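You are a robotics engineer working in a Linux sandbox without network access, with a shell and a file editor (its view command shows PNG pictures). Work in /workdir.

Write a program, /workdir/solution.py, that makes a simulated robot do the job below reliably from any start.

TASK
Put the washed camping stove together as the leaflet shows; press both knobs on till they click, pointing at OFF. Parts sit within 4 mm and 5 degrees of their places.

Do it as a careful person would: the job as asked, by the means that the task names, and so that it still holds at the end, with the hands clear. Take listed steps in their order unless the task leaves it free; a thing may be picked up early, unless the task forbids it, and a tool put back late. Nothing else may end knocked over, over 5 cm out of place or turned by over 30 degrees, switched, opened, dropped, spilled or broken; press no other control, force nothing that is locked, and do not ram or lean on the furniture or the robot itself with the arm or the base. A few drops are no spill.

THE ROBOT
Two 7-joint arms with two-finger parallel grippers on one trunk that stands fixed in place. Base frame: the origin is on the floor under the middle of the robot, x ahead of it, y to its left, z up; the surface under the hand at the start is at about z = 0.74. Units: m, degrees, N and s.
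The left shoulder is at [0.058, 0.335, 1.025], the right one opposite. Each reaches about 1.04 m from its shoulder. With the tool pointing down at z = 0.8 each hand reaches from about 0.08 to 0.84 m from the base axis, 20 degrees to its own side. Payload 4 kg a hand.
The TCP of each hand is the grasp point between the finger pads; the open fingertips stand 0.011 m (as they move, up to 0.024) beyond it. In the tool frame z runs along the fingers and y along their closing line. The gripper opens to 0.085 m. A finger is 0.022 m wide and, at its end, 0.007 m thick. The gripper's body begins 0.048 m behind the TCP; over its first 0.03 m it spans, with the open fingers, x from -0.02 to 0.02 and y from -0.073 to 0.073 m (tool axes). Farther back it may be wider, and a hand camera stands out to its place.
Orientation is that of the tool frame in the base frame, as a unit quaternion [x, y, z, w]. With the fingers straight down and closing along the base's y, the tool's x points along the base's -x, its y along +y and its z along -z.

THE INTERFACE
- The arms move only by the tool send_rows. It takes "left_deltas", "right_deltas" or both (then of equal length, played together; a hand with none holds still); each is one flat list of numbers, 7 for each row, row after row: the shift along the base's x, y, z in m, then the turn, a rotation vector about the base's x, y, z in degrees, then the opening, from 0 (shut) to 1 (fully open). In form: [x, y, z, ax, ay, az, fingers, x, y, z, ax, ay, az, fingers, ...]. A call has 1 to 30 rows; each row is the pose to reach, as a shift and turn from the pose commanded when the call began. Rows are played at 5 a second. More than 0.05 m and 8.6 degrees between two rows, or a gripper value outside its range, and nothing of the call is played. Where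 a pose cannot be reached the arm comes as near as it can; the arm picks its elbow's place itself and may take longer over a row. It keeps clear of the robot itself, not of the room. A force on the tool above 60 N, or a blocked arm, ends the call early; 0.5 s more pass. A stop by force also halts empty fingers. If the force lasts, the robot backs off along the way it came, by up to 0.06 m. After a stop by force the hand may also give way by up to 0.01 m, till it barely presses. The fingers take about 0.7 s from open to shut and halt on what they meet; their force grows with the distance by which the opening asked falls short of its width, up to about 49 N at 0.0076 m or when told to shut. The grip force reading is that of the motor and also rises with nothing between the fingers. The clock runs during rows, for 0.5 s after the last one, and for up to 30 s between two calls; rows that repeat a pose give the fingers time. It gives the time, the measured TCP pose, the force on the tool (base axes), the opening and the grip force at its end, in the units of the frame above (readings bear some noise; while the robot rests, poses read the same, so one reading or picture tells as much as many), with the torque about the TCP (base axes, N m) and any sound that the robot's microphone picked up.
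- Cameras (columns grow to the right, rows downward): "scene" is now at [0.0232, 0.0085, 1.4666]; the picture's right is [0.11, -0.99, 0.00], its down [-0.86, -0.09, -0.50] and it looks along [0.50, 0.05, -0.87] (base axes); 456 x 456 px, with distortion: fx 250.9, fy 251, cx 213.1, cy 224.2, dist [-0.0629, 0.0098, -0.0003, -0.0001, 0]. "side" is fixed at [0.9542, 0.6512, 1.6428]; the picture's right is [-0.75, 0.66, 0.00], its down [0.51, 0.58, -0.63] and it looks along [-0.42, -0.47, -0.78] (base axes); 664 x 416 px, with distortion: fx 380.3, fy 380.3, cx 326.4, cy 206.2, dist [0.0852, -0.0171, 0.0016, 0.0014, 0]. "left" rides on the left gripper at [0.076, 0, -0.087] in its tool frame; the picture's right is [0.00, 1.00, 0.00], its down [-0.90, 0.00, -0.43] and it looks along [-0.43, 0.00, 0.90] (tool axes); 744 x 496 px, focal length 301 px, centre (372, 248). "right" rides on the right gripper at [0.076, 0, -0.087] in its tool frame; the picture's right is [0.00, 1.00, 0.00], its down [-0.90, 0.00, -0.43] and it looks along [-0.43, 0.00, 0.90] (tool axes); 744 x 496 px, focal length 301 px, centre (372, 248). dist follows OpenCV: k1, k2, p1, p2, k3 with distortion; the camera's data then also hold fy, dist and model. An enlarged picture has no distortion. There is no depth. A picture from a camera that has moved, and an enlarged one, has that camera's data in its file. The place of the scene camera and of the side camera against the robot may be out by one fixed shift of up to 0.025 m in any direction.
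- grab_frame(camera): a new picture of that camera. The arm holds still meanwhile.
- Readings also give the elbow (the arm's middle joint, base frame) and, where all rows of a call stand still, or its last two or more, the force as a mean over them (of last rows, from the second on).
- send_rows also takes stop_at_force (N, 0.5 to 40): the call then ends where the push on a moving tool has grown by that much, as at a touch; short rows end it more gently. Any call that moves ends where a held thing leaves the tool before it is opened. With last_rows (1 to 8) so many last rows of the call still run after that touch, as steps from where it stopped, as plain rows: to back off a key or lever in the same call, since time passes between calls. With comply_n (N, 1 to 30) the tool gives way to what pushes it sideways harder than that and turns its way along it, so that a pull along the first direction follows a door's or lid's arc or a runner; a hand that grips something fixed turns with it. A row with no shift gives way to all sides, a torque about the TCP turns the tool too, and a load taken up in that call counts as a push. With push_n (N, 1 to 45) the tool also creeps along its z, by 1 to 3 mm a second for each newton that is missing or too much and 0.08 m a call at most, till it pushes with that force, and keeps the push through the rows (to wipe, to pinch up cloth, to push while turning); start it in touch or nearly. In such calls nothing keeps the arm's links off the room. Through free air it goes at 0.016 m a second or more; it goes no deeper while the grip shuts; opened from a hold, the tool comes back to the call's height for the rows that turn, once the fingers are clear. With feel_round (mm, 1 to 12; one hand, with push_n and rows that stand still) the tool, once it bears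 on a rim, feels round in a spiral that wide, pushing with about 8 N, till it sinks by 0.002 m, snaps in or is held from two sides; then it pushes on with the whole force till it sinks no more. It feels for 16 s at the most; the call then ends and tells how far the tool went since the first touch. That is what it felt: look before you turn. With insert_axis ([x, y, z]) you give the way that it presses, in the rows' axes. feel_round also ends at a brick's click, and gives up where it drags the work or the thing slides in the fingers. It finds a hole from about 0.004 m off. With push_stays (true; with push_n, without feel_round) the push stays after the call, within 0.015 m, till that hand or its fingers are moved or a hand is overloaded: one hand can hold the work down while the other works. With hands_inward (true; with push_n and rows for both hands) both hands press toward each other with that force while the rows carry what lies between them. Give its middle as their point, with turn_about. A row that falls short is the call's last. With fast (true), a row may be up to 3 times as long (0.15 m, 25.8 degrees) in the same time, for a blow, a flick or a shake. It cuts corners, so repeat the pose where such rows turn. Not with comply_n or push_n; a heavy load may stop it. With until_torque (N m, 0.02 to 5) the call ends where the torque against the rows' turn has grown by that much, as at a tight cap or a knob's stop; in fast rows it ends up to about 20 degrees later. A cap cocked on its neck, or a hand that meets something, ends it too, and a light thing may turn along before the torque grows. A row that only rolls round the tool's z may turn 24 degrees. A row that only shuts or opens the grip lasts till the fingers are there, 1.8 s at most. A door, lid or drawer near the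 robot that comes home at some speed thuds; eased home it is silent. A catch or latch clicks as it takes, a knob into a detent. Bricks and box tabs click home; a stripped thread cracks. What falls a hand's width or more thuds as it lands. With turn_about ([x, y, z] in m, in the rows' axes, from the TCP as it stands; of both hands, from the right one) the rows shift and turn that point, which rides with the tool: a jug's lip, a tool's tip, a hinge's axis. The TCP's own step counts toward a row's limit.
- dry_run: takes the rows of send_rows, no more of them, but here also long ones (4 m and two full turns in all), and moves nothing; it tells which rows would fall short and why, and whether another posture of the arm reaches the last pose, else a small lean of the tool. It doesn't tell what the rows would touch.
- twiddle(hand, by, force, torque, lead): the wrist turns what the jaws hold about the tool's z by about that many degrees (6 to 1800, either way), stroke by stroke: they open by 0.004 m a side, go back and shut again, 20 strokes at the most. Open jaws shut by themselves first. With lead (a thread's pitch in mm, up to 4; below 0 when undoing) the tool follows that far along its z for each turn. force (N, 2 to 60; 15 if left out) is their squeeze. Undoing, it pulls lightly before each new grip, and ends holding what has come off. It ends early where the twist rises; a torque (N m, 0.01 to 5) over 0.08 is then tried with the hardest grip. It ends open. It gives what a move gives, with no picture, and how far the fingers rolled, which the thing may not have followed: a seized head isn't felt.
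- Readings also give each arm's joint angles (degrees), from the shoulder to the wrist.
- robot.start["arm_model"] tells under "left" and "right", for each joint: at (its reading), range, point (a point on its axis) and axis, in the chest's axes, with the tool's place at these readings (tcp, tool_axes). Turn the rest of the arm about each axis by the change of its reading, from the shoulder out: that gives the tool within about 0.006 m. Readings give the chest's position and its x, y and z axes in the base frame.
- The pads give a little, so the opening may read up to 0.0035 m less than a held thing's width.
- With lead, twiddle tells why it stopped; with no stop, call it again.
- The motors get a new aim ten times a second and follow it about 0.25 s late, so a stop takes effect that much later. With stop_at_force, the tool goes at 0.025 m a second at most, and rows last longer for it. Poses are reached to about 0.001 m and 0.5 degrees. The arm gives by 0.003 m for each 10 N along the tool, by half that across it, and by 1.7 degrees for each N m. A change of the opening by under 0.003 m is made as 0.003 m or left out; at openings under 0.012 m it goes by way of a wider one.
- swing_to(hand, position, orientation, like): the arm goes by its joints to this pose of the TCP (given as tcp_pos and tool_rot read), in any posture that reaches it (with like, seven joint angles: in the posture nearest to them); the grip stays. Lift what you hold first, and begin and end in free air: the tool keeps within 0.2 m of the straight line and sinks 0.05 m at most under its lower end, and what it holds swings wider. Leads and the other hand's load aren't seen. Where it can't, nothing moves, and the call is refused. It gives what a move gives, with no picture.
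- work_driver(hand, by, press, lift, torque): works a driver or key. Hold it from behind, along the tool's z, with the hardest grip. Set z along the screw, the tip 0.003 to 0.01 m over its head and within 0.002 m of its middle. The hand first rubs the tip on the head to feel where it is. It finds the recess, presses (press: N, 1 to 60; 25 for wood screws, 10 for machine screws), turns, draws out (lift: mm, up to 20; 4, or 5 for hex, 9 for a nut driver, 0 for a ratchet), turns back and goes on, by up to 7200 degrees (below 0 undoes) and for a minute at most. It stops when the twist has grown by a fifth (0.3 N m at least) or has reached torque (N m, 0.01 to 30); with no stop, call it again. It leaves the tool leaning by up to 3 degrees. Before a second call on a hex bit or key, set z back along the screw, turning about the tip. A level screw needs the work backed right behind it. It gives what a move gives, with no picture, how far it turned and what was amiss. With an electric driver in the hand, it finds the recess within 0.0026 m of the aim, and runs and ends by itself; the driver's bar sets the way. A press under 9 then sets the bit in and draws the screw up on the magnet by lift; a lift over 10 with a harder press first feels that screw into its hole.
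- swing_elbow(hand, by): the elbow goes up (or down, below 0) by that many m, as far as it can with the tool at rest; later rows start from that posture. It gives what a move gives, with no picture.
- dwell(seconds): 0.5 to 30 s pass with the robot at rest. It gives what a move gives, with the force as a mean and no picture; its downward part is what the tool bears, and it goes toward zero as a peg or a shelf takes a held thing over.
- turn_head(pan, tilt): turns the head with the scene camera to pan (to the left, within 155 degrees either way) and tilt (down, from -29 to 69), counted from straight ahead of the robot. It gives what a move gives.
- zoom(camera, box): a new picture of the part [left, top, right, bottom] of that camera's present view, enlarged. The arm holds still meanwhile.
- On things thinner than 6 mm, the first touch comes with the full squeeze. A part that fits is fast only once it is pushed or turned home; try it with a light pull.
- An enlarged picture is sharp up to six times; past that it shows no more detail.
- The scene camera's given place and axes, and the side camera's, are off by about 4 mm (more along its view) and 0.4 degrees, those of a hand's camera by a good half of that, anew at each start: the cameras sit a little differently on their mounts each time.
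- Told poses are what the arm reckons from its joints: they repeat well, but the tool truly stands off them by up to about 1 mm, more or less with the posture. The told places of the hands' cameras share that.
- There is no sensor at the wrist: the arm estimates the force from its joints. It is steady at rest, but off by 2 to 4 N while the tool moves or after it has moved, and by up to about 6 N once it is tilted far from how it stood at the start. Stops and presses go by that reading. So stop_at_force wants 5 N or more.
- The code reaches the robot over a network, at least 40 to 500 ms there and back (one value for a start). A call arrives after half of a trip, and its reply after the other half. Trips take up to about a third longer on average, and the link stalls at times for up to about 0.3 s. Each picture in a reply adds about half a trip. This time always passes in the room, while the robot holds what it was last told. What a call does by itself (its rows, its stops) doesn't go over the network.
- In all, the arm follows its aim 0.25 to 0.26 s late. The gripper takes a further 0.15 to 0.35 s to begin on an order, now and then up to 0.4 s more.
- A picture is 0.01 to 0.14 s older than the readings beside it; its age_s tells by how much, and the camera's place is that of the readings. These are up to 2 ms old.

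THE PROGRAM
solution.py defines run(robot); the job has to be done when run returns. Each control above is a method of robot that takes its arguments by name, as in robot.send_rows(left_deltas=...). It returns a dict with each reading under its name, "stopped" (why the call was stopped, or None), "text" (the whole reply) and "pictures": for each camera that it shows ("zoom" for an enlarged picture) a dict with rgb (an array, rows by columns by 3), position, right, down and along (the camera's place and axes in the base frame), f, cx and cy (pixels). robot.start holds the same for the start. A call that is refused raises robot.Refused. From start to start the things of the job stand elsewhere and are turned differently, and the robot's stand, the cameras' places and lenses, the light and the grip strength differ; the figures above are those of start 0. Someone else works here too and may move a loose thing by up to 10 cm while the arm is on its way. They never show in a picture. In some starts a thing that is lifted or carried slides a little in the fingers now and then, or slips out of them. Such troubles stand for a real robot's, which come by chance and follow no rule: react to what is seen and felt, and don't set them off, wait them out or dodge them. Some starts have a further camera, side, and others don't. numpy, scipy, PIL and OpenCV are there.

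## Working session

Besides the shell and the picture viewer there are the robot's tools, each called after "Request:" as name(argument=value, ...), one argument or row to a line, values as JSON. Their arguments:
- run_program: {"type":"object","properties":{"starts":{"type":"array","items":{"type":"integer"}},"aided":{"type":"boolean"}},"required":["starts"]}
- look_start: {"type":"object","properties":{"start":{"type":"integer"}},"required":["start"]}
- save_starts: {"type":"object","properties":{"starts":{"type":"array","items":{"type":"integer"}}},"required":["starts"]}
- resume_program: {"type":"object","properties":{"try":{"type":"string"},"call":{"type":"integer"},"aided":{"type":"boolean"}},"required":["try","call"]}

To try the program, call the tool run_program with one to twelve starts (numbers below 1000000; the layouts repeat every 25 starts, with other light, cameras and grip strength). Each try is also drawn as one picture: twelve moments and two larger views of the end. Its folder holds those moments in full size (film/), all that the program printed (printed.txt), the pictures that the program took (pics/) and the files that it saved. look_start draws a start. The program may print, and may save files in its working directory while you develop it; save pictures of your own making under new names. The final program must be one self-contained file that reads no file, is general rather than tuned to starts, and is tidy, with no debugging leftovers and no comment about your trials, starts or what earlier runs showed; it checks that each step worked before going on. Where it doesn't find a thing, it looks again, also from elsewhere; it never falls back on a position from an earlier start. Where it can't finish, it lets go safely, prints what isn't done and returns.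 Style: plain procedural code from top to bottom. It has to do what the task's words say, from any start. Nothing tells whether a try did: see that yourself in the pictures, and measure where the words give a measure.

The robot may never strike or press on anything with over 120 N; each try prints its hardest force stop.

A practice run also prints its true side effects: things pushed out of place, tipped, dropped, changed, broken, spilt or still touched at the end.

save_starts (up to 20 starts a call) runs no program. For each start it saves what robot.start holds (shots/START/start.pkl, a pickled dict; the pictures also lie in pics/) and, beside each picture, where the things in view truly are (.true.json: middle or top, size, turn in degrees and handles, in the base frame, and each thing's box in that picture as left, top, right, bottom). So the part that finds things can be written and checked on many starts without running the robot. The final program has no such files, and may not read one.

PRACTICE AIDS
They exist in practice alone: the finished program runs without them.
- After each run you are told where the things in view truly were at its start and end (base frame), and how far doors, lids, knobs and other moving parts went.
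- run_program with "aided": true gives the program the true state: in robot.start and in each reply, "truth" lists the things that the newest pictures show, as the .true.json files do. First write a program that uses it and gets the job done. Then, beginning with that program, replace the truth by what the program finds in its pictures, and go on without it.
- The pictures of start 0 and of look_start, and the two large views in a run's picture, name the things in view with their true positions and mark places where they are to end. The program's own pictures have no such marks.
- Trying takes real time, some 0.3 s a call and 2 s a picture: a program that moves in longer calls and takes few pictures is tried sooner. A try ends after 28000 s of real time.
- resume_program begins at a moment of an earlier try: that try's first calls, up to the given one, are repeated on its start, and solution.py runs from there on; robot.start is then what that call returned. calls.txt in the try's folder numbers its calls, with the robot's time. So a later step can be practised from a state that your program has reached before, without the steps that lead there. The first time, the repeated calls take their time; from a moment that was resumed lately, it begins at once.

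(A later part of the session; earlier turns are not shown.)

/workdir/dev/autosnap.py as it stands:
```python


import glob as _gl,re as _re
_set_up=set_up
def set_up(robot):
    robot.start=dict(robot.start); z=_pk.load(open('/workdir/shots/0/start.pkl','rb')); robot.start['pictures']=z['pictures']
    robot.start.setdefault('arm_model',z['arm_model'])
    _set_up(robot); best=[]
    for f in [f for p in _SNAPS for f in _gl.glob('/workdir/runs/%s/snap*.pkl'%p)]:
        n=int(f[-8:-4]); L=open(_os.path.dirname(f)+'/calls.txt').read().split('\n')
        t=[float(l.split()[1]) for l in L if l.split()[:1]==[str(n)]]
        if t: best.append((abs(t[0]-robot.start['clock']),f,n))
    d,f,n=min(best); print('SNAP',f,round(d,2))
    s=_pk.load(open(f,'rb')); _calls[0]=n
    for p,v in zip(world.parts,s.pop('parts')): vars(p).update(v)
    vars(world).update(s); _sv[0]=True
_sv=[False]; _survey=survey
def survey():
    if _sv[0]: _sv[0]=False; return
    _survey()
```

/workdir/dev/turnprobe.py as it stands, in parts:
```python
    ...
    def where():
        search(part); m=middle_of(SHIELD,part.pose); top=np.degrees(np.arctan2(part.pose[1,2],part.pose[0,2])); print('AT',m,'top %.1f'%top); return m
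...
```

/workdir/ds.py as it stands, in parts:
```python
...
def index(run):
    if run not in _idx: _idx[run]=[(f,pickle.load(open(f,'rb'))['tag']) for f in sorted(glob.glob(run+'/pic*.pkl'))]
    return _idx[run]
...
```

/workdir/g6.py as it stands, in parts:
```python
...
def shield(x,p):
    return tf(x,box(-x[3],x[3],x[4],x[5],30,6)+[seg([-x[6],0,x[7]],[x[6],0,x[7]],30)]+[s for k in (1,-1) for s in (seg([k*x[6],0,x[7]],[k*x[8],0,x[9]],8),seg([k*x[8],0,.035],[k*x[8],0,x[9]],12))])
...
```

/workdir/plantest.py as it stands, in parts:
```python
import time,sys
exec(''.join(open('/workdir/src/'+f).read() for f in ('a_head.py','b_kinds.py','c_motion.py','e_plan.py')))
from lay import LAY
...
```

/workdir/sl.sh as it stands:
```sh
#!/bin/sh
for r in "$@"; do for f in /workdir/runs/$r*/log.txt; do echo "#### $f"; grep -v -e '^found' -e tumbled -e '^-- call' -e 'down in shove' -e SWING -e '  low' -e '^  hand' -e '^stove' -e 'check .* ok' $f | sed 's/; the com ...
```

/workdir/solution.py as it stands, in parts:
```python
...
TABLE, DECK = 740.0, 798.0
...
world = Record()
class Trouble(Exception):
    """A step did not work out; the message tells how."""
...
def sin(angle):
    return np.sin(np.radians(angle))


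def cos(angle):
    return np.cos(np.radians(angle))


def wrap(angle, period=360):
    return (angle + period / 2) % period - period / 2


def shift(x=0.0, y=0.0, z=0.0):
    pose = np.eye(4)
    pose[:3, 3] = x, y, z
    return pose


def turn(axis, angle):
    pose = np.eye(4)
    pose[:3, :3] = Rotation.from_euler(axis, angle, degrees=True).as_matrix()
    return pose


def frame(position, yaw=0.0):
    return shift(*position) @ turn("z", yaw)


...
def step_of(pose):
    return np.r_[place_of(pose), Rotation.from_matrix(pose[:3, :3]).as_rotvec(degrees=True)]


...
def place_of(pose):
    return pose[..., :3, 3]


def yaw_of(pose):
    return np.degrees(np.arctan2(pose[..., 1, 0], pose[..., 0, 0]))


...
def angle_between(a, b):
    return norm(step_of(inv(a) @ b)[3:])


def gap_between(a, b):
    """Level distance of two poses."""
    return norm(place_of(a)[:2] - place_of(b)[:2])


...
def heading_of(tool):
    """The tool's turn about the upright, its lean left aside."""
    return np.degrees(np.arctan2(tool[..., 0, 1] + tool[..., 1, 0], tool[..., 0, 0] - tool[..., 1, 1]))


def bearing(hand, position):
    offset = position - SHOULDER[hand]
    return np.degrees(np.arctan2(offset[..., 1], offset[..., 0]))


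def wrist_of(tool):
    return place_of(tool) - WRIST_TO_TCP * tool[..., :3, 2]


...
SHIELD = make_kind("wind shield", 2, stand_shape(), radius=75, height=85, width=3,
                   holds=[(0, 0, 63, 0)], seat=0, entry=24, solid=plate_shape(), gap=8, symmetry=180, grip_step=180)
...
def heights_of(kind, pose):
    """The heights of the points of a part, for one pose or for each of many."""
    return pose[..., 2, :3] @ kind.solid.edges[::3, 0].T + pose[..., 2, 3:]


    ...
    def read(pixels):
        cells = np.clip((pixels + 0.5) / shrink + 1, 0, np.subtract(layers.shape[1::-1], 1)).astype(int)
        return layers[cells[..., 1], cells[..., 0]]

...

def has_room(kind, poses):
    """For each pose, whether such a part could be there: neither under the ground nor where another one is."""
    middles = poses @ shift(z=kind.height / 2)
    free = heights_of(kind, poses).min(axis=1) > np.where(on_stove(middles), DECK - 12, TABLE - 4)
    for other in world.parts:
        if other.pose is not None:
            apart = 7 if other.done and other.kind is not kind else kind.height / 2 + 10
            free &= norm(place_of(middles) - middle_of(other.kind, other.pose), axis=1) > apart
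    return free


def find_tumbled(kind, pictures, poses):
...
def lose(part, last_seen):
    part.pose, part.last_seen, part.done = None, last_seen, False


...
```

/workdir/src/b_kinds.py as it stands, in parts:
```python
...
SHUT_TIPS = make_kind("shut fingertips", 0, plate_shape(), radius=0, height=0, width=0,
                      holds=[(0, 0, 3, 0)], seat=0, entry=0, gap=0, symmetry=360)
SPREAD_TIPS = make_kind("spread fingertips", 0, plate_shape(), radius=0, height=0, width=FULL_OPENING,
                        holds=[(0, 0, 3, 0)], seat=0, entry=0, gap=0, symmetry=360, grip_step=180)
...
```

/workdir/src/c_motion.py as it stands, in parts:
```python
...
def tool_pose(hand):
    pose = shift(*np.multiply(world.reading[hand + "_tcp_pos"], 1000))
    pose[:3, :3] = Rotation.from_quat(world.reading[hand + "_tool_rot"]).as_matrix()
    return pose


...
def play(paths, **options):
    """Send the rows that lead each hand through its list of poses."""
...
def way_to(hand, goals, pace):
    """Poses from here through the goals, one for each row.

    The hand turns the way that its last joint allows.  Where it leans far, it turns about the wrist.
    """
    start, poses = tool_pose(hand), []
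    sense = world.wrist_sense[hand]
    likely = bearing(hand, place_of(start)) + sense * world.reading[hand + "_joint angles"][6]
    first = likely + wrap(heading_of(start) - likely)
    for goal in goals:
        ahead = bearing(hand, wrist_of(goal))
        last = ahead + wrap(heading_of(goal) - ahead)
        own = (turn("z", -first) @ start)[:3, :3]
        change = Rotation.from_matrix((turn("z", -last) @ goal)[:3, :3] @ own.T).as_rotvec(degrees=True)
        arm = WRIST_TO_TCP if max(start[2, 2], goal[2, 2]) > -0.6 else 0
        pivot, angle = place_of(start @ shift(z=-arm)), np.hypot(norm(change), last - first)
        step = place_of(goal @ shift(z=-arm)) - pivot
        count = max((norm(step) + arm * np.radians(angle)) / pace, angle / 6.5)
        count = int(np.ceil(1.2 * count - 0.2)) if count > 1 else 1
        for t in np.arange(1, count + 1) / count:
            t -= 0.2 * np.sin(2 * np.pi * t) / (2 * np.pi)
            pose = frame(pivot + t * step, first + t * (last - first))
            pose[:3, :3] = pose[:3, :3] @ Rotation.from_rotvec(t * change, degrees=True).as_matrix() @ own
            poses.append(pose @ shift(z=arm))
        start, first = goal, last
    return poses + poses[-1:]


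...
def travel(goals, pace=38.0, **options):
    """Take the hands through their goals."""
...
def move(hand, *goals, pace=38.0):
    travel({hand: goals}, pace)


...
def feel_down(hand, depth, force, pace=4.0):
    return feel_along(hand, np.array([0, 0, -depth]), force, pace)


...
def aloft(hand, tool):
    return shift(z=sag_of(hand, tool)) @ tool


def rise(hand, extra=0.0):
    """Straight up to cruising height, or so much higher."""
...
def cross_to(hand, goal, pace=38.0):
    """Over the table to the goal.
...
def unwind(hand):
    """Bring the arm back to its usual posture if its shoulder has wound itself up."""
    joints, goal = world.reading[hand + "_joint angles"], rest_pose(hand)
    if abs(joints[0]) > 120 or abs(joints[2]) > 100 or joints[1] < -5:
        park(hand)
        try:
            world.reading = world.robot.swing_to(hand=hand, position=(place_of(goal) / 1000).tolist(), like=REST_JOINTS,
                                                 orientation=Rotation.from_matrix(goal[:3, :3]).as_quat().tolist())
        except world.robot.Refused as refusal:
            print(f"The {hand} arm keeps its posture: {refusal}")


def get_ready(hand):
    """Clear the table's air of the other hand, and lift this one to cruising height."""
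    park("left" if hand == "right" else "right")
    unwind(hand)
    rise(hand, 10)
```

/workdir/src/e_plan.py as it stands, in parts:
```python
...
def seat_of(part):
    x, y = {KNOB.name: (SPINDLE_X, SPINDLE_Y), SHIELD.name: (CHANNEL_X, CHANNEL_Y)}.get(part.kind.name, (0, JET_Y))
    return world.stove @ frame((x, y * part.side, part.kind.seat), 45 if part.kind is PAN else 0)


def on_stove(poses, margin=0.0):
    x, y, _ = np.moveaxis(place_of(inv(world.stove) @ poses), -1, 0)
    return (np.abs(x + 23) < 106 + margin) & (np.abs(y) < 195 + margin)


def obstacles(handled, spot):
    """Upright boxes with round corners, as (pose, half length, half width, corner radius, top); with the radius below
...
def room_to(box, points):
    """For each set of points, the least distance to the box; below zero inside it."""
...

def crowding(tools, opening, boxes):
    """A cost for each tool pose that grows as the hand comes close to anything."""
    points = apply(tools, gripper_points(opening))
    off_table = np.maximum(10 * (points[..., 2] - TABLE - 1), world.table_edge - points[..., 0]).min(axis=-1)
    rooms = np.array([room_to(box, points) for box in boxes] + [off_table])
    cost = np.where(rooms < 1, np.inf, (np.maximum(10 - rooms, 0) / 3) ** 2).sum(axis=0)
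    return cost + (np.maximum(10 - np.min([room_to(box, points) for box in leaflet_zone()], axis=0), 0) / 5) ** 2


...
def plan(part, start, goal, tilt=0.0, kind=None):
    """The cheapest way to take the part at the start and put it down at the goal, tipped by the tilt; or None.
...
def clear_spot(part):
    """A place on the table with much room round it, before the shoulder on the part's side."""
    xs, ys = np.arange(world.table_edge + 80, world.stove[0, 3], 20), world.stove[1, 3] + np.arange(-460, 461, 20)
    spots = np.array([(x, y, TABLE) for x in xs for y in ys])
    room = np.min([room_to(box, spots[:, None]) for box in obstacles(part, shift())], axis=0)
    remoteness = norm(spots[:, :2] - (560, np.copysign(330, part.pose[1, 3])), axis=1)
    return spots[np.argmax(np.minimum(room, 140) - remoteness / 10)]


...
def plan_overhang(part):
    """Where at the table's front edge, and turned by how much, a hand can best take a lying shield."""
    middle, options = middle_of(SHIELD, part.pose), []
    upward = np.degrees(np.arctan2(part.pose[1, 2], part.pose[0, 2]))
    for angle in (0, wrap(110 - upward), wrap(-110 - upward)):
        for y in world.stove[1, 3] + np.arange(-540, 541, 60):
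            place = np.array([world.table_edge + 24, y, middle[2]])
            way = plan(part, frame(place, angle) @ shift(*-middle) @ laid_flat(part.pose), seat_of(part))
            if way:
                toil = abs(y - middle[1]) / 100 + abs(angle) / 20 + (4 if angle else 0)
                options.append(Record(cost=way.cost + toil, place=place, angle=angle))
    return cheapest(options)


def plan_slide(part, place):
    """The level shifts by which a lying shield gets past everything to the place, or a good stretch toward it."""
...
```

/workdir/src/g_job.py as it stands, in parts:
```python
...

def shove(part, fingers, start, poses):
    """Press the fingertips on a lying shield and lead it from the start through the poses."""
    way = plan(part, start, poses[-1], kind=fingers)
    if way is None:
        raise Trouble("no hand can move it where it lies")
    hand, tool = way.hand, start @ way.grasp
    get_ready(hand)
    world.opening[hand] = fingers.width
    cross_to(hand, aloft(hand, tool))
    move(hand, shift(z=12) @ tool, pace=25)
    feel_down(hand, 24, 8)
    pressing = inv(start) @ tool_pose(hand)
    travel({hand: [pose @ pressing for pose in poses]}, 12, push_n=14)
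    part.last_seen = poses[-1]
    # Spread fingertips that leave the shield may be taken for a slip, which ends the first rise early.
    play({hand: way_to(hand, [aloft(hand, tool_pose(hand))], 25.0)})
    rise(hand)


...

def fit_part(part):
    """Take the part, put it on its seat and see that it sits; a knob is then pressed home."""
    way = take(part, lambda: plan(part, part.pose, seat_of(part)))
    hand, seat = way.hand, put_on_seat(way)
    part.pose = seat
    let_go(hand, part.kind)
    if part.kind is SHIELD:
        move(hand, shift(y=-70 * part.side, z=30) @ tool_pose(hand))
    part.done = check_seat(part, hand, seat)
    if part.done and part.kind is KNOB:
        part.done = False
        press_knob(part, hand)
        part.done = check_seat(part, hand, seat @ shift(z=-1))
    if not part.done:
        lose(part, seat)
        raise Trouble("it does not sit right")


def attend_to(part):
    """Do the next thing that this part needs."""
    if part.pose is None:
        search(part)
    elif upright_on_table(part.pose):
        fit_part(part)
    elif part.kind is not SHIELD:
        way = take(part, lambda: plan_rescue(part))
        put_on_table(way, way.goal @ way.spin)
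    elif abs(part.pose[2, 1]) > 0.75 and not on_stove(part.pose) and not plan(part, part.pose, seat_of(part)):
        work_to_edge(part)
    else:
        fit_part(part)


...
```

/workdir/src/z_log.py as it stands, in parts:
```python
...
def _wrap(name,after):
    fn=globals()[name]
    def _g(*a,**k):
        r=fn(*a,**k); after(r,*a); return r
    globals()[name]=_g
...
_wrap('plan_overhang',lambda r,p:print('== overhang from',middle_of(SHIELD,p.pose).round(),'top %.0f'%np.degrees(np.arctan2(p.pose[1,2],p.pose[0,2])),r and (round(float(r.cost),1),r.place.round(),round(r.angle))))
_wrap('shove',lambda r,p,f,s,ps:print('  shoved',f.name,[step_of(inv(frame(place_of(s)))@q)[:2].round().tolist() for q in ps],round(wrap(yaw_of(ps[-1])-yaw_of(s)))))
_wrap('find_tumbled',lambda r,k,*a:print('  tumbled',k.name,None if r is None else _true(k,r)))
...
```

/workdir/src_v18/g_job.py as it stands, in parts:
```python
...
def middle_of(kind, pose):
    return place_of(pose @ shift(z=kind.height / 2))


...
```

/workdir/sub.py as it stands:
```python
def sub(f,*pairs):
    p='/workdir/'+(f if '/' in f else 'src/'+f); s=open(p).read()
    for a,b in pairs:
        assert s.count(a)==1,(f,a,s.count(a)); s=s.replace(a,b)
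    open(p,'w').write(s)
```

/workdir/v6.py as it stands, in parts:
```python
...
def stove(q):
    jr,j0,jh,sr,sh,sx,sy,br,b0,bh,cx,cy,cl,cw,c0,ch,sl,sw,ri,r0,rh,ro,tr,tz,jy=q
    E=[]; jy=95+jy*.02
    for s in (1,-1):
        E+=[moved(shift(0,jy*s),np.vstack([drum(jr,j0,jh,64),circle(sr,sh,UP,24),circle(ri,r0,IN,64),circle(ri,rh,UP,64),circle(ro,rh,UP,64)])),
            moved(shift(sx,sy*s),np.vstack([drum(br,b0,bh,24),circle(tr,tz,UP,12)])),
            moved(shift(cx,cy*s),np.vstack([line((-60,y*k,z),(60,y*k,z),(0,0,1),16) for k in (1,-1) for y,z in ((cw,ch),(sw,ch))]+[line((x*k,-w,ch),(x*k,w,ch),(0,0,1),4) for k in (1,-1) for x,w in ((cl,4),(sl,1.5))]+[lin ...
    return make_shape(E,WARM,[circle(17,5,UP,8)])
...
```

```bash
cd /workdir; python3 - <<'E'
from sub import sub
sub('c_motion.py',('''    sense = world.wrist_sense[hand]
    likely = bearing(hand, place_of(start)) + sense * world.reading[hand + "_joint angles"][6]
    first = likely + wrap(heading_of(start) - likely)
    for goal in goals:
        ahead = bearing(hand, wrist_of(goal))
''','''    likely = bearing(hand, wrist_of(start))
    if abs(wrap(heading_of(start) - likely)) > 150:
        likely += world.wrist_sense[hand] * world.reading[hand + "_joint angles"][6]
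    first = likely + wrap(heading_of(start) - likely)
    for goal in goals:
        ahead = bearing(hand, wrist_of(goal)) if angle_between(start, goal) > 5 else first
'''),('''if its shoulder has wound itself up."""''','''if its shoulder or wrist has wound itself up."""'''),
('''    if abs(joints[0]) > 120 or abs(joints[2]) > 100 or joints[1] < -5:''','''    if abs(joints[0]) > 120 or joints[1] < -5 or abs(joints[2]) > 100 or abs(joints[4]) > 110 or joints[5] < 0:'''))
import glob
f=[f for f in glob.glob('src/*.py') if 'def has_room' in open(f).read()][0]
sub(f,('''    """For each pose, whether such a part could be there: neither under the ground nor where another one is."""
    middles = poses @ shift(z=kind.height / 2)
    free = heights_of(kind, poses).min(axis=1) > np.where(on_stove(middles), DECK - 12, TABLE - 4)
''','''    """For each pose, whether such a part could be there: neither under the ground nor where another one is.

    A shield stays up only where something backs it, and does not land on its top edge.
    """
    middles, heights = poses @ shift(z=kind.height / 2), heights_of(kind, poses)
    free = heights.min(axis=1) > np.where(on_stove(middles), DECK - 12, TABLE - 4)
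    if kind is SHIELD:
        backed = room_at(place_of(middles) * (1, 1, 0), None) < 45
        free &= (backed | (heights.max(axis=1) < TABLE + 20)) & (poses[:, 2, 2] > -0.6)
'''))
sub('e_plan.py',('''def crowding(tools, opening, boxes):''','''def room_at(spots, handled):
    """For each spot, the distance to the nearest thing other than the handled part."""
    return np.min([room_to(box, spots[..., None, :]) for box in obstacles(handled, shift())], axis=0)


def crowding(tools, opening, boxes):'''),
('''    room = np.min([room_to(box, spots[:, None]) for box in obstacles(part, shift())], axis=0)
    remoteness = norm(spots[:, :2] - (560, np.copysign(330, part.pose[1, 3])), axis=1)
    return spots[np.argmax(np.minimum(room, 140) - remoteness / 10)]''','''    remoteness = norm(spots[:, :2] - (560, np.copysign(330, part.pose[1, 3])), axis=1)
    return spots[np.argmax(np.minimum(room_at(spots, part), 140) - remoteness / 10)]'''),
('''toil = abs(y - middle[1]) / 100 + abs(angle) / 20 + (4 if angle else 0)''','''toil = abs(y - middle[1]) / 150 + abs(angle) / 20 + (3 if angle else 0)'''))
s=open('src/g_job.py').read()
i=s.index('def shove('); j=s.index('def fit_part(part):')
s=s[:i]+'''def shove(part, fingers, start, poses, force=0):
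    """Lead the fingertips from the start through the poses, pressing down with the force, to move a shield."""
    way = plan(part, start, poses[-1], kind=fingers)
    lose(part, frame(middle_of(SHIELD, part.pose)))
    if way is None:
        raise Trouble("no hand can move it where it lies")
    hand, tool = way.hand, start @ way.grasp
    get_ready(hand)
    world.opening[hand] = fingers.width
    cross_to(hand, aloft(hand, tool))
    move(hand, shift(z=12) @ tool, pace=25)
    feel_down(hand, 24 if force else 12, 8)
    touching = inv(start) @ tool_pose(hand)
    travel({hand: [pose @ touching for pose in poses]}, 12, **({"push_n": force} if force else {}))
    part.last_seen = poses[-1] @ inv(start) @ part.last_seen
    # Spread fingertips that leave the shield may be taken for a slip, which ends the first rise early.
    play({hand: way_to(hand, [aloft(hand, tool_pose(hand))], 25.0)})
    rise(hand)


def work_to_edge(part):
    """One step toward having the end of a lying shield stand out over the table's edge: a slide or a turn."""
    goal, spot = plan_overhang(part), clear_spot(part)
    start = frame(middle_of(SHIELD, part.pose) - (0, 0, 1.5), yaw_of(part.pose) + 90)
    free = room_at(place_of(start), part) > 105 and start[0, 3] > world.table_edge + 70
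    if goal and goal.angle and (free or gap_between(start, frame(spot)) < 25):
        # It follows the turn only while it slides, so the fingertips go round in small circles.
        angle = np.clip(1.05 * goal.angle, -75, 75)
        poses = [shift(14 * sin(45 * step), 14 * cos(45 * step)) @ start @ turn("z", angle * step / 24)
                 for step in range(1, 24)]
        shove(part, SPREAD_TIPS, start, poses + [start @ turn("z", angle)], 14)
    else:
        steps = plan_slide(part, goal.place if goal and not goal.angle else spot)
        shove(part, SHUT_TIPS, start, [shift(*step) @ start for step in steps], 14)


def push_forward(part):
    """Push a shield that leans on the stove along its length, till its end stands out before the stove."""
    pose = part.pose if part.pose[0, 0] > 0 else part.pose @ turn("z", 180)
    behind = place_of(inv(world.stove) @ pose)[0] + 105
    start = frame((*place_of(pose @ shift(95, 0, 10))[:2], heights_of(SHIELD, pose).min() + 4), yaw_of(pose))
    shove(part, SHUT_TIPS, start, [start @ shift(-12 - max(behind, 30))])


'''+s[j:]
open('src/g_job.py','w').write(s)
sub('g_job.py',('''    elif abs(part.pose[2, 1]) > 0.75 and not on_stove(part.pose) and not plan(part, part.pose, seat_of(part)):
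        work_to_edge(part)
    else:
        fit_part(part)
''','''    elif plan(part, part.pose, seat_of(part)):
        fit_part(part)
    elif abs(part.pose[2, 1]) > 0.75 and not on_stove(part.pose):
        work_to_edge(part)
    else:
        push_forward(part)
'''))
sub('z_log.py',("_wrap('shove',lambda r,p,f,s,ps:print('  shoved',f.name,[step_of(inv(frame(place_of(s)))@q)[:2].round().tolist() for q in ps],","_wrap('shove',lambda r,p,f,s,ps,*a:print('  shoved',f.name,a,[step_of(inv(frame(place_of(s)))@q)[:2].round().tolist() for q in ps[-3:]],"))
E
grep -e '-- call' runs/050_start205/log.txt | head -3;  grep -e '-- call' runs/049_start203/log.txt | head -3; grep -e '-- call' runs/048_start201/log.txt | tail -15 | head -3;  grep -e '-- call' runs/047_start200/log.txt | tail -1
./build.sh; cat dev/autosnap.py >> solution.py; echo "_SNAPS=('047_*','048_*','049_*','050_*'); MOST_TRIES=30" >> solution.py
```

```text
-- call 376 wind shield (left)
-- call 388 wind shield (left)
-- call 397 wind shield (left)
-- call 308 wind shield (left)
-- call 319 wind shield (left)
-- call 328 wind shield (left)
-- call 475 wind shield (right)
-- call 485 wind shield (right)
-- call 494 wind shield (right)
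-- call 469 wind shield (left)
```

Request:
resume_program(
  try="050_start205",
  call=388,
  aided=true,
)

```text
start 205: the program ran to its end; ended at 980 s after 142 calls; force stops 0; side effects: none; picture: runs/053_start205/film.png
truly, at the start (base frame, m): drip ring middle [0.419, 0.391, 0.747], turned 61.0 degrees; large burner body middle [0.472, 0.227, 0.75], turned -105.0 degrees; large flame ring middle [0.434, 0.061, 0.748], turned -85.0 degrees; large burner cap middle [0.57, 0.517, 0.747], turned -42.0 degrees; pan support middle [0.659, 0.252, 0.768], turned -111.0 degrees; wind shield middle [0.641, 0.395, 0.786], turned -90.0 degrees; drip ring middle [0.452, -0.347, 0.747], turned -64.0 degrees; small burner body middle [0.506, -0.596, 0.75], turned 152.0 degrees; small flame ring middle [0.4, -0.148, 0.748], turned -94.0 degrees; small burner cap middle [0.717, -0.564, 0.747], turned -9.0 degrees; pan support middle [0.645, -0.35, 0.768], turned -70.0 degrees; wind shield middle [0.582, -0.476, 0.786], turned -88.0 degrees; stove knob middle [0.396, -0.019, 0.75], turned 29.0 degrees; stove knob middle [0.432, -0.08, 0.75], turned -34.0 degrees; camping stove middle [0.607, -0.05, 0.781], turned -90.0 degrees; shield stand middle [0.582, -0.476, 0.755], turned -88.0 degrees
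truly, at the end (base frame, m): drip ring middle [0.624, 0.046, 0.805], turned 1.0 degrees; large burner body middle [0.624, 0.045, 0.813], turned -108.0 degrees; large flame ring middle [0.625, 0.045, 0.825], turned -96.0 degrees; large burner cap middle [0.625, 0.045, 0.835], turned -92.0 degrees; pan support middle [0.625, 0.046, 0.826], turned 180.0 degrees; wind shield middle [0.615, 0.136, 0.84], turned -90.0 degrees; drip ring middle [0.624, -0.145, 0.805], turned -44.0 degrees; small burner body middle [0.624, -0.145, 0.813], turned -158.0 degrees; small flame ring middle [0.625, -0.144, 0.825], turned -106.0 degrees; small burner cap middle [0.626, -0.144, 0.835], turned 31.0 degrees; pan support middle [0.625, -0.144, 0.826], turned 0.0 degrees; wind shield middle [0.615, -0.236, 0.84], turned -90.0 degrees; stove knob middle [0.52, -0.018, 0.811], turned -90.0 degrees; stove knob middle [0.52, -0.082, 0.811], turned -90.0 degrees; shield stand middle [0.582, -0.475, 0.755], turned -88.0 degrees
The stove is put together.
JOINTS [-108.6   -8.5  -57.1   46.7  -69.6   13.   -57.6] [ 64.5  94.8  75.9 133.3  21.1  79.6  78.6]
END t=980 cpu=60
```

Request:
resume_program(
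  try="049_start203",
  call=319,
  aided=true,
)

```text
start 203: the program ran to its end; ended at 886 s after 130 calls; force stops 0; side effects: none; picture: runs/054_start203/film.png
truly, at the start (base frame, m): drip ring middle [0.556, 0.225, 0.747], turned -91.0 degrees; large burner body middle [0.515, 0.09, 0.75], turned -90.0 degrees; large flame ring middle [0.517, 0.011, 0.748], turned -106.0 degrees; large burner cap middle [0.488, 0.357, 0.747], turned -146.0 degrees; pan support middle [0.76, 0.197, 0.768], turned -167.0 degrees; wind shield middle [0.746, 0.358, 0.786], turned -66.0 degrees; drip ring middle [0.621, -0.437, 0.747], turned -28.0 degrees; small burner body middle [0.464, -0.356, 0.75], turned 111.0 degrees; small flame ring middle [0.536, -0.267, 0.748], turned -73.0 degrees; small burner cap middle [0.58, -0.577, 0.747], turned -149.0 degrees; pan support middle [0.837, -0.403, 0.768], turned 75.0 degrees; wind shield middle [0.776, -0.565, 0.786], turned -82.0 degrees; stove knob middle [0.493, -0.072, 0.75], turned 123.0 degrees; stove knob middle [0.554, -0.081, 0.75], turned -174.0 degrees; shield stand middle [0.776, -0.565, 0.755], turned -82.0 degrees; camping stove middle [0.707, -0.1, 0.781], turned -90.0 degrees
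truly, at the end (base frame, m): drip ring middle [0.725, -0.005, 0.805], turned -62.0 degrees; large burner body middle [0.724, -0.005, 0.813], turned -105.0 degrees; large flame ring middle [0.725, -0.005, 0.825], turned -126.0 degrees; large burner cap middle [0.725, -0.005, 0.835], turned -176.0 degrees; pan support middle [0.725, -0.005, 0.826], turned 180.0 degrees; wind shield middle [0.714, 0.085, 0.841], turned -90.0 degrees; drip ring middle [0.725, -0.194, 0.805], turned 1.0 degrees; small burner body middle [0.725, -0.195, 0.813], turned 121.0 degrees; small flame ring middle [0.725, -0.195, 0.825], turned -73.0 degrees; small burner cap middle [0.726, -0.195, 0.835], turned -109.0 degrees; pan support middle [0.726, -0.195, 0.826], turned 90.0 degrees; wind shield middle [0.714, -0.286, 0.84], turned -90.0 degrees; stove knob middle [0.62, -0.068, 0.811], turned -90.0 degrees; stove knob middle [0.62, -0.132, 0.811], turned -89.0 degrees
The stove is put together.
JOINTS [-102.1   -4.6  -69.7   45.3  -73.     6.6  -70.3] [ 60.4  99.5  68.1 135.7  11.2  77.7  76.9]
END t=886 cpu=54
```

Request:
resume_program(
  try="048_start201",
  call=485,
  aided=true,
)

```text
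start 201: the program ran to its end; ended at 898 s after 54 calls; force stops 0; side effects: none; picture: runs/055_start201/film.png
truly, at the start (base frame, m): drip ring middle [0.632, 0.402, 0.747], turned -89.0 degrees; large burner body middle [0.563, 0.283, 0.75], turned -87.0 degrees; large flame ring middle [0.577, 0.206, 0.748], turned -94.0 degrees; large burner cap middle [0.613, 0.625, 0.747], turned -128.0 degrees; pan support middle [0.891, 0.411, 0.768], turned -10.0 degrees; wind shield middle [0.648, 0.493, 0.786], turned -90.0 degrees; drip ring middle [0.602, -0.218, 0.747], turned -77.0 degrees; small burner body middle [0.571, -0.082, 0.75], turned -50.0 degrees; small flame ring middle [0.524, 0.038, 0.748], turned 106.0 degrees; small burner cap middle [0.574, -0.387, 0.747], turned -180.0 degrees; pan support middle [0.795, -0.2, 0.768], turned -70.0 degrees; wind shield middle [0.749, -0.334, 0.786], turned -83.0 degrees; stove knob middle [0.607, 0.129, 0.75], turned 173.0 degrees; stove knob middle [0.59, 0.069, 0.75], turned -8.0 degrees; shield stand middle [0.648, 0.493, 0.755], turned -90.0 degrees; camping stove middle [0.758, 0.1, 0.781], turned -90.0 degrees
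truly, at the end (base frame, m): drip ring middle [0.775, 0.194, 0.805], turned -139.0 degrees; large burner body middle [0.774, 0.194, 0.813], turned -96.0 degrees; large flame ring middle [0.775, 0.194, 0.825], turned -93.0 degrees; large burner cap middle [0.776, 0.194, 0.835], turned -169.0 degrees; pan support middle [0.775, 0.194, 0.826], turned -90.0 degrees; wind shield middle [0.765, 0.286, 0.84], turned -90.0 degrees; drip ring middle [0.774, 0.005, 0.805], turned -118.0 degrees; small burner body middle [0.774, 0.004, 0.813], turned -20.0 degrees; small flame ring middle [0.775, 0.005, 0.825], turned 126.0 degrees; small burner cap middle [0.775, 0.005, 0.835], turned -138.0 degrees; pan support middle [0.776, 0.005, 0.826], turned 0.0 degrees; wind shield middle [0.764, -0.086, 0.84], turned -90.0 degrees; stove knob middle [0.67, 0.132, 0.811], turned -90.0 degrees; stove knob middle [0.67, 0.068, 0.811], turned -89.0 degrees; shield stand middle [0.648, 0.493, 0.755], turned -90.0 degrees
The stove is put together.
JOINTS [ -98.6   -0.6  -90.5   34.1 -171.3  -84.1  -21.1] [ 60.5  90.9  73.4 134.2   4.7 108.3 149.8]
END t=898 cpu=11
```

Request:
resume_program(
  try="047_start200",
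  call=339,
  aided=true,
)

```text
start 200: the program ran to its end; ended at 849 s after 139 calls; force stops 0; side effects: none; picture: runs/056_start200/film.png
truly, at the start (base frame, m): drip ring middle [0.552, 0.363, 0.747], turned -95.0 degrees; large burner body middle [0.404, 0.31, 0.75], turned 148.0 degrees; large flame ring middle [0.458, 0.156, 0.748], turned -81.0 degrees; large burner cap middle [0.461, 0.53, 0.747], turned -128.0 degrees; pan support middle [0.717, 0.344, 0.768], turned -176.0 degrees; wind shield middle [0.75, 0.474, 0.786], turned -82.0 degrees; drip ring middle [0.498, -0.318, 0.747], turned -3.0 degrees; small burner body middle [0.479, -0.119, 0.75], turned -24.0 degrees; small flame ring middle [0.412, -0.05, 0.748], turned -4.0 degrees; small burner cap middle [0.539, -0.437, 0.747], turned 28.0 degrees; pan support middle [0.695, -0.25, 0.768], turned -70.0 degrees; wind shield middle [0.792, -0.402, 0.786], turned -112.0 degrees; stove knob middle [0.444, 0.078, 0.75], turned -54.0 degrees; stove knob middle [0.492, 0.005, 0.75], turned -142.0 degrees; camping stove middle [0.658, 0.05, 0.781], turned -90.0 degrees
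truly, at the end (base frame, m): drip ring middle [0.675, 0.144, 0.805], turned -102.0 degrees; large burner body middle [0.675, 0.145, 0.813], turned 128.0 degrees; large flame ring middle [0.675, 0.144, 0.825], turned -81.0 degrees; large burner cap middle [0.676, 0.144, 0.835], turned -179.0 degrees; pan support middle [0.675, 0.144, 0.826], turned -180.0 degrees; wind shield middle [0.664, 0.236, 0.84], turned 90.0 degrees; drip ring middle [0.674, -0.044, 0.805], turned 27.0 degrees; small burner body middle [0.675, -0.045, 0.813], turned -25.0 degrees; small flame ring middle [0.675, -0.045, 0.825], turned -34.0 degrees; small burner cap middle [0.676, -0.044, 0.835], turned 58.0 degrees; pan support middle [0.676, -0.045, 0.826], turned 0.0 degrees; wind shield middle [0.663, -0.136, 0.84], turned -90.0 degrees; stove knob middle [0.57, 0.082, 0.811], turned -91.0 degrees; stove knob middle [0.57, 0.018, 0.811], turned -90.0 degrees
The stove is put together.
JOINTS [-110.6   -6.2  -52.2   44.2  -61.8   12.4  -71.2] [ 34.5  97.7  33.7 133.9  12.4  76.8  82.1]
END t=849 cpu=55
```

```bash
cd /workdir; cp solution_v36.py solution.py; ./sl.sh 053 054 055 056 | grep -v "STOPPED stopped in row 3"
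```

```text
#### /workdir/runs/053_start205/log.txt
SNAP /workdir/runs/050_start205/snap0388.pkl 1.3
  confirm #004 q0.84 stray [-10. 311. -56.] err [-2.2  0.6  0.5] yaw 45.5 tilt 90.0/90
== overhang from [611. 218. 742.] top -95 (11.1, ([ 365., -351.,  742.]), -15)
  shoved shut fingertips (14,) [[0.0, 0.0], [-169.0, 0.0], [-169.0, 72.0]] 0
  confirm #009 q0.88 stray [-178.  385.  -56.] err [-0.5 -0.6  0.5] yaw 44.8 tilt 90.0/90
== overhang from [441. 291. 742.] top -95 (11.5, ([ 365., -351.,  742.]), -15)
  shoved spread fingertips (14,) [[-14.0, 0.0], [-10.0, 10.0], [0.0, 0.0]] -15
  confirm #014 q0.91 stray [-171.  388.  -56.] err [0.5 0.1 0.5] yaw 45.4 tilt 90.0/90
== overhang from [438. 297. 742.] top -110 (7.8, ([ 365., -351.,  742.]), 0)
  shoved shut fingertips (14,) [[0.0, -80.0], [-73.0, -80.0], [-73.0, -450.0]] 0
  confirm #019 q0.85 stray [-246.  -59.  -56.] err [1.9 1.4 0.5] yaw 44.3 tilt 90.0/90
== overhang from [ 366. -151.  742.] top -108 (4.9, ([ 365., -351.,  742.]), 0)
  shoved shut fingertips (14,) [[0.0, -100.0], [-0.0, -100.0], [-0.0, -200.0]] 0
  confirm #024 q0.92 stray [-246. -260.  -56.] err [1.  0.2 0.5] yaw 42.3 tilt 90.0/90
== wind shield (left) t=869 ('right', 'lean 15', 'cost 3.5') TILT 90 goal 0
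  seat #025 q0.92 [1.7 0.  0.1]
  down in put_on_seat True [-0.8  0.6  2.6] F [-1.6, -0.4, 0.4]
== wind shield (right) t=920 ('right', 'lean 0', 'cost 0.1') 
  seat #028 q0.96 [ 1.2  0.1 -0.2]
  down in put_on_seat True [-0.5 -0.1 19.5] F [-0.3, 0.9, 0.8]
  seat #029 q0.98 [ 0.4  0.1 -0.2]
  down in put_on_seat True [ 0.1 -0.2 -0.2] F [-1.4, -0.4, 1.6]
The stove is put together.
JOINTS [-108.6   -8.5  -57.1   46.7  -69.6   13.   -57.6] [ 64.5  94.8  75.9 133.3  21.1  79.6  78.6]
END t=980 cpu=60
#### /workdir/runs/054_start203/log.txt
SNAP /workdir/runs/049_start203/snap0319.pkl 0.0
  confirm #004 q0.87 stray [-54. 291. -56.] err [-0.9  0.8  0.5] yaw 45.9 tilt 90.0/90
== overhang from [675. 148. 742.] top -83 (11.3, ([ 463., -341.,  742.]), -27)
  shoved shut fingertips (14,) [[0.0, 20.0], [-156.0, 20.0], [-156.0, 191.0]] 0
  confirm #009 q0.93 stray [-209.  481.  -56.] err [-0.7  1.3  0.5] yaw 45.4 tilt 90.0/90
== overhang from [519. 338. 742.] top -84 (12.5, ([ 463., -341.,  742.]), -26)
  shoved spread fingertips (14,) [[-14.0, 0.0], [-10.0, 10.0], [0.0, 0.0]] -28
  confirm #014 q0.87 stray [-196.  484.  -56.] err [-0.4  1.4  0.5] yaw -0.4 tilt 90.0/90
== overhang from [515. 343. 742.] top -108 (8.2, ([ 463., -341.,  742.]), 0)
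  shoved shut fingertips (14,) [[0.0, -100.0], [-51.0, -100.0], [-51.0, -450.0]] 0
  confirm #019 q0.89 stray [-247.   35.  -56.] err [0.2 0.6 0.5] yaw 48.1 tilt 90.0/90
== overhang from [ 463. -106.  742.] top -108 (5.2, ([ 463., -341.,  742.]), 0)
  shoved shut fingertips (14,) [[0.0, -100.0], [0.0, -100.0], [0.0, -234.0]] 0
  confirm #024 q0.87 stray [-248. -200.  -56.] err [-0.7  0.4  0.5] yaw 48.1 tilt 90.0/90
== wind shield (left) t=784 ('right', 'lean 20', 'cost 3.6') TILT 90 goal 0
  seat #025 q0.96 [-0.1  0.6  0.2]
  down in put_on_seat True [ 0.6  0.  -0.5] F [-0.7, 0.2, 3.4]
== wind shield (right) t=835 ('right', 'lean 25', 'cost 4.4') 
  seat #028 q0.98 [ 0.3  0.9 -0. ]
  down in put_on_seat True [ 1.1  0.4 -0.2] F [0.3, 1.4, 3.3]
The stove is put together.
JOINTS [-102.1   -4.6  -69.7   45.3  -73.     6.6  -70.3] [ 60.4  99.5  68.1 135.7  11.2  77.7  76.9]
END t=886 cpu=54
#### /workdir/runs/055_start201/log.txt
SNAP /workdir/runs/048_start201/snap0485.pkl 0.0
== overhang from [ 575. -218.  742.] top -106 (7.1, ([515., 220., 742.]), 0)
  shoved shut fingertips (14,) [[0.0, 0.0], [-59.0, 0.0], [-59.0, 438.0]] 0
  confirm #004 q0.90 stray [-249.  159.  -56.] err [0.8 0.  0.5] yaw 47.7 tilt 90.0/90
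== wind shield (right) t=833 ('right', 'lean 15', 'cost 4.1') TILT 90 goal 0
  seat #005 q0.92 [-0.2  0.8  0.1]
  down in put_on_seat True [ 0.   0.1 -0. ] F [-0.5, -0.8, -1.0]
The stove is put together.
JOINTS [ -98.6   -0.6  -90.5   34.1 -171.3  -84.1  -21.1] [ 60.5  90.9  73.4 134.2   4.7 108.3 149.8]
END t=898 cpu=11
#### /workdir/runs/056_start200/log.txt
SNAP /workdir/runs/047_start200/snap0339.pkl 0.0
== overhang from [677. 354. 742.] top -86 (13.4, ([414., 350., 742.]), -164)
  shoved shut fingertips (14,) [[0.0, 0.0], [-148.0, 0.0], [-148.0, 37.0]] 0
  confirm #004 q0.87 stray [-144.  380.  -56.] err [-0.1  0.1  0.5] yaw 45.8 tilt 90.0/90
== overhang from [533. 388. 742.] top -86 (13.6, ([414., 410., 742.]), -164)
  shoved spread fingertips (14,) [[-14.0, 0.0], [-10.0, 10.0], [0.0, 0.0]] -75
  confirm #009 q0.84 stray [-111.  362.  -56.] err [-2.1 -0.2  0.5] yaw 45.4 tilt 90.0/90
== overhang from [525. 394. 742.] top -155 (10.1, ([414., 410., 742.]), -95)
  shoved spread fingertips (14,) [[-14.0, 0.0], [-10.0, 10.0], [0.0, 0.0]] -75
  confirm #014 q0.87 stray [-122.  315.  -56.] err [ 0.1 -0.7  0.5] yaw 44.9 tilt 90.0/90
== overhang from [521. 395. 742.] top 136 (0.4, ([414., 410., 742.]), 0)
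  shoved shut fingertips (14,) [[0.0, 0.0], [-107.0, 0.0], [-107.0, 15.0]] 0
  confirm #019 q0.87 stray [-228.  328.  -56.] err [-0.1 -0.7  0.5] yaw 11.4 tilt 90.0/90
== wind shield (left) t=714 ('left', 'lean 0', 'cost 0.3') TILT 90 goal 0
  seat #020 q0.98 [-1.4 -1.   0.2]
  down in put_on_seat True [-0.  -0.  -0.1] F [1.2, 0.7, 1.1]
== wind shield (right) t=764 ('right', 'lean 20', 'cost 3.3') 
   STOPPED stopped in row 5 (right hand): the held thing left the tool 781.9 [('right', ([ 786., -399.,  925.]))]
The wind shield (right): stopped in row 5 (right hand): the held thing left the tool
== wind shield (right) t=792 ('right', 'lean 20', 'cost 3.3') 
  seat #027 q0.97 [ 0.1  0.9 -0.1]
  down in put_on_seat True [ 1.4 -0.3  3.7] F [1.2, 0.0, 1.1]
The stove is put together.
JOINTS [-110.6   -6.2  -52.2   44.2  -61.8   12.4  -71.2] [ 34.5  97.7  33.7 133.9  12.4  76.8  82.1]
END t=849 cpu=55
```

```bash
cd /workdir && ls && ls src && wc -l src/*.py solution.py && diff -rq src src_v36; cat build.sh
```

```text
__pycache__
b1.py
b2.py
b2r.py
b3.py
b4.py
ba0.py
bench.py
build.sh
cache
cal.pkl
dev
drop.sh
dropset.py
ds.py
ev.py
g1.npy
g1.py
g2.py
g3.py
g4.py
g5.py
g6.py
geo.py
h1.py
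h2.py
h3.py
lay.py
lib0.py
lib1.py
m.png
m1.png
mech.py
mech0.py
mont.py
o_bodyL.png
o_bodyS.png
o_capL.png
o_capS.png
o_drip.png
o_flameL.png
o_flameS.png
o_knob.png
o_knob2.png
o_pan.png
o_rim.png
o_shield.png
o_slot.png
o_slot2.png
o_spindle.png
pics
plantest.py
pv.py
q.py
r114.sh
rep.py
rep2.py
res.sh
runs
s1.py
s2.py
sdrop.sh
shots
sl.sh
solution.py
solution_v35.py
solution_v36.py
src
src_v18
src_v25
src_v29
src_v34
src_v35
src_v36
start0
sub.py
t1.py
tilts.py
truthlib.py
tune.py
v1.py
v2.py
v3.py
v4.py
v5.py
v6.py
v7.py
v8.py
vt.py
w1.py
w2.py
w3.py
w4.py
w5.py
x1.py
x2.py
x3.py
x4.py
a_head.py
b_kinds.py
c_motion.py
d_pic.py
e_plan.py
f_find.py
g_job.py
z_log.py
   131 src/a_head.py
   259 src/b_kinds.py
   199 src/c_motion.py
   259 src/d_pic.py
   193 src/e_plan.py
   243 src/f_find.py
   333 src/g_job.py
    93 src/z_log.py
  1559 solution.py
  3269 total
Files src/b_kinds.py and src_v36/b_kinds.py differ
Files src/c_motion.py and src_v36/c_motion.py differ
Files src/e_plan.py and src_v36/e_plan.py differ
Files src/f_find.py and src_v36/f_find.py differ
Files src/g_job.py and src_v36/g_job.py differ
Files src/z_log.py and src_v36/z_log.py differ
#!/bin/sh
cd /workdir/src
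if [ "$1" = clean ]; then cat [a-y]_*.py > ../solution.py; else cat [a-z]_*.py > ../solution.py; fi
python3 -m py_compile ../solution.py
```

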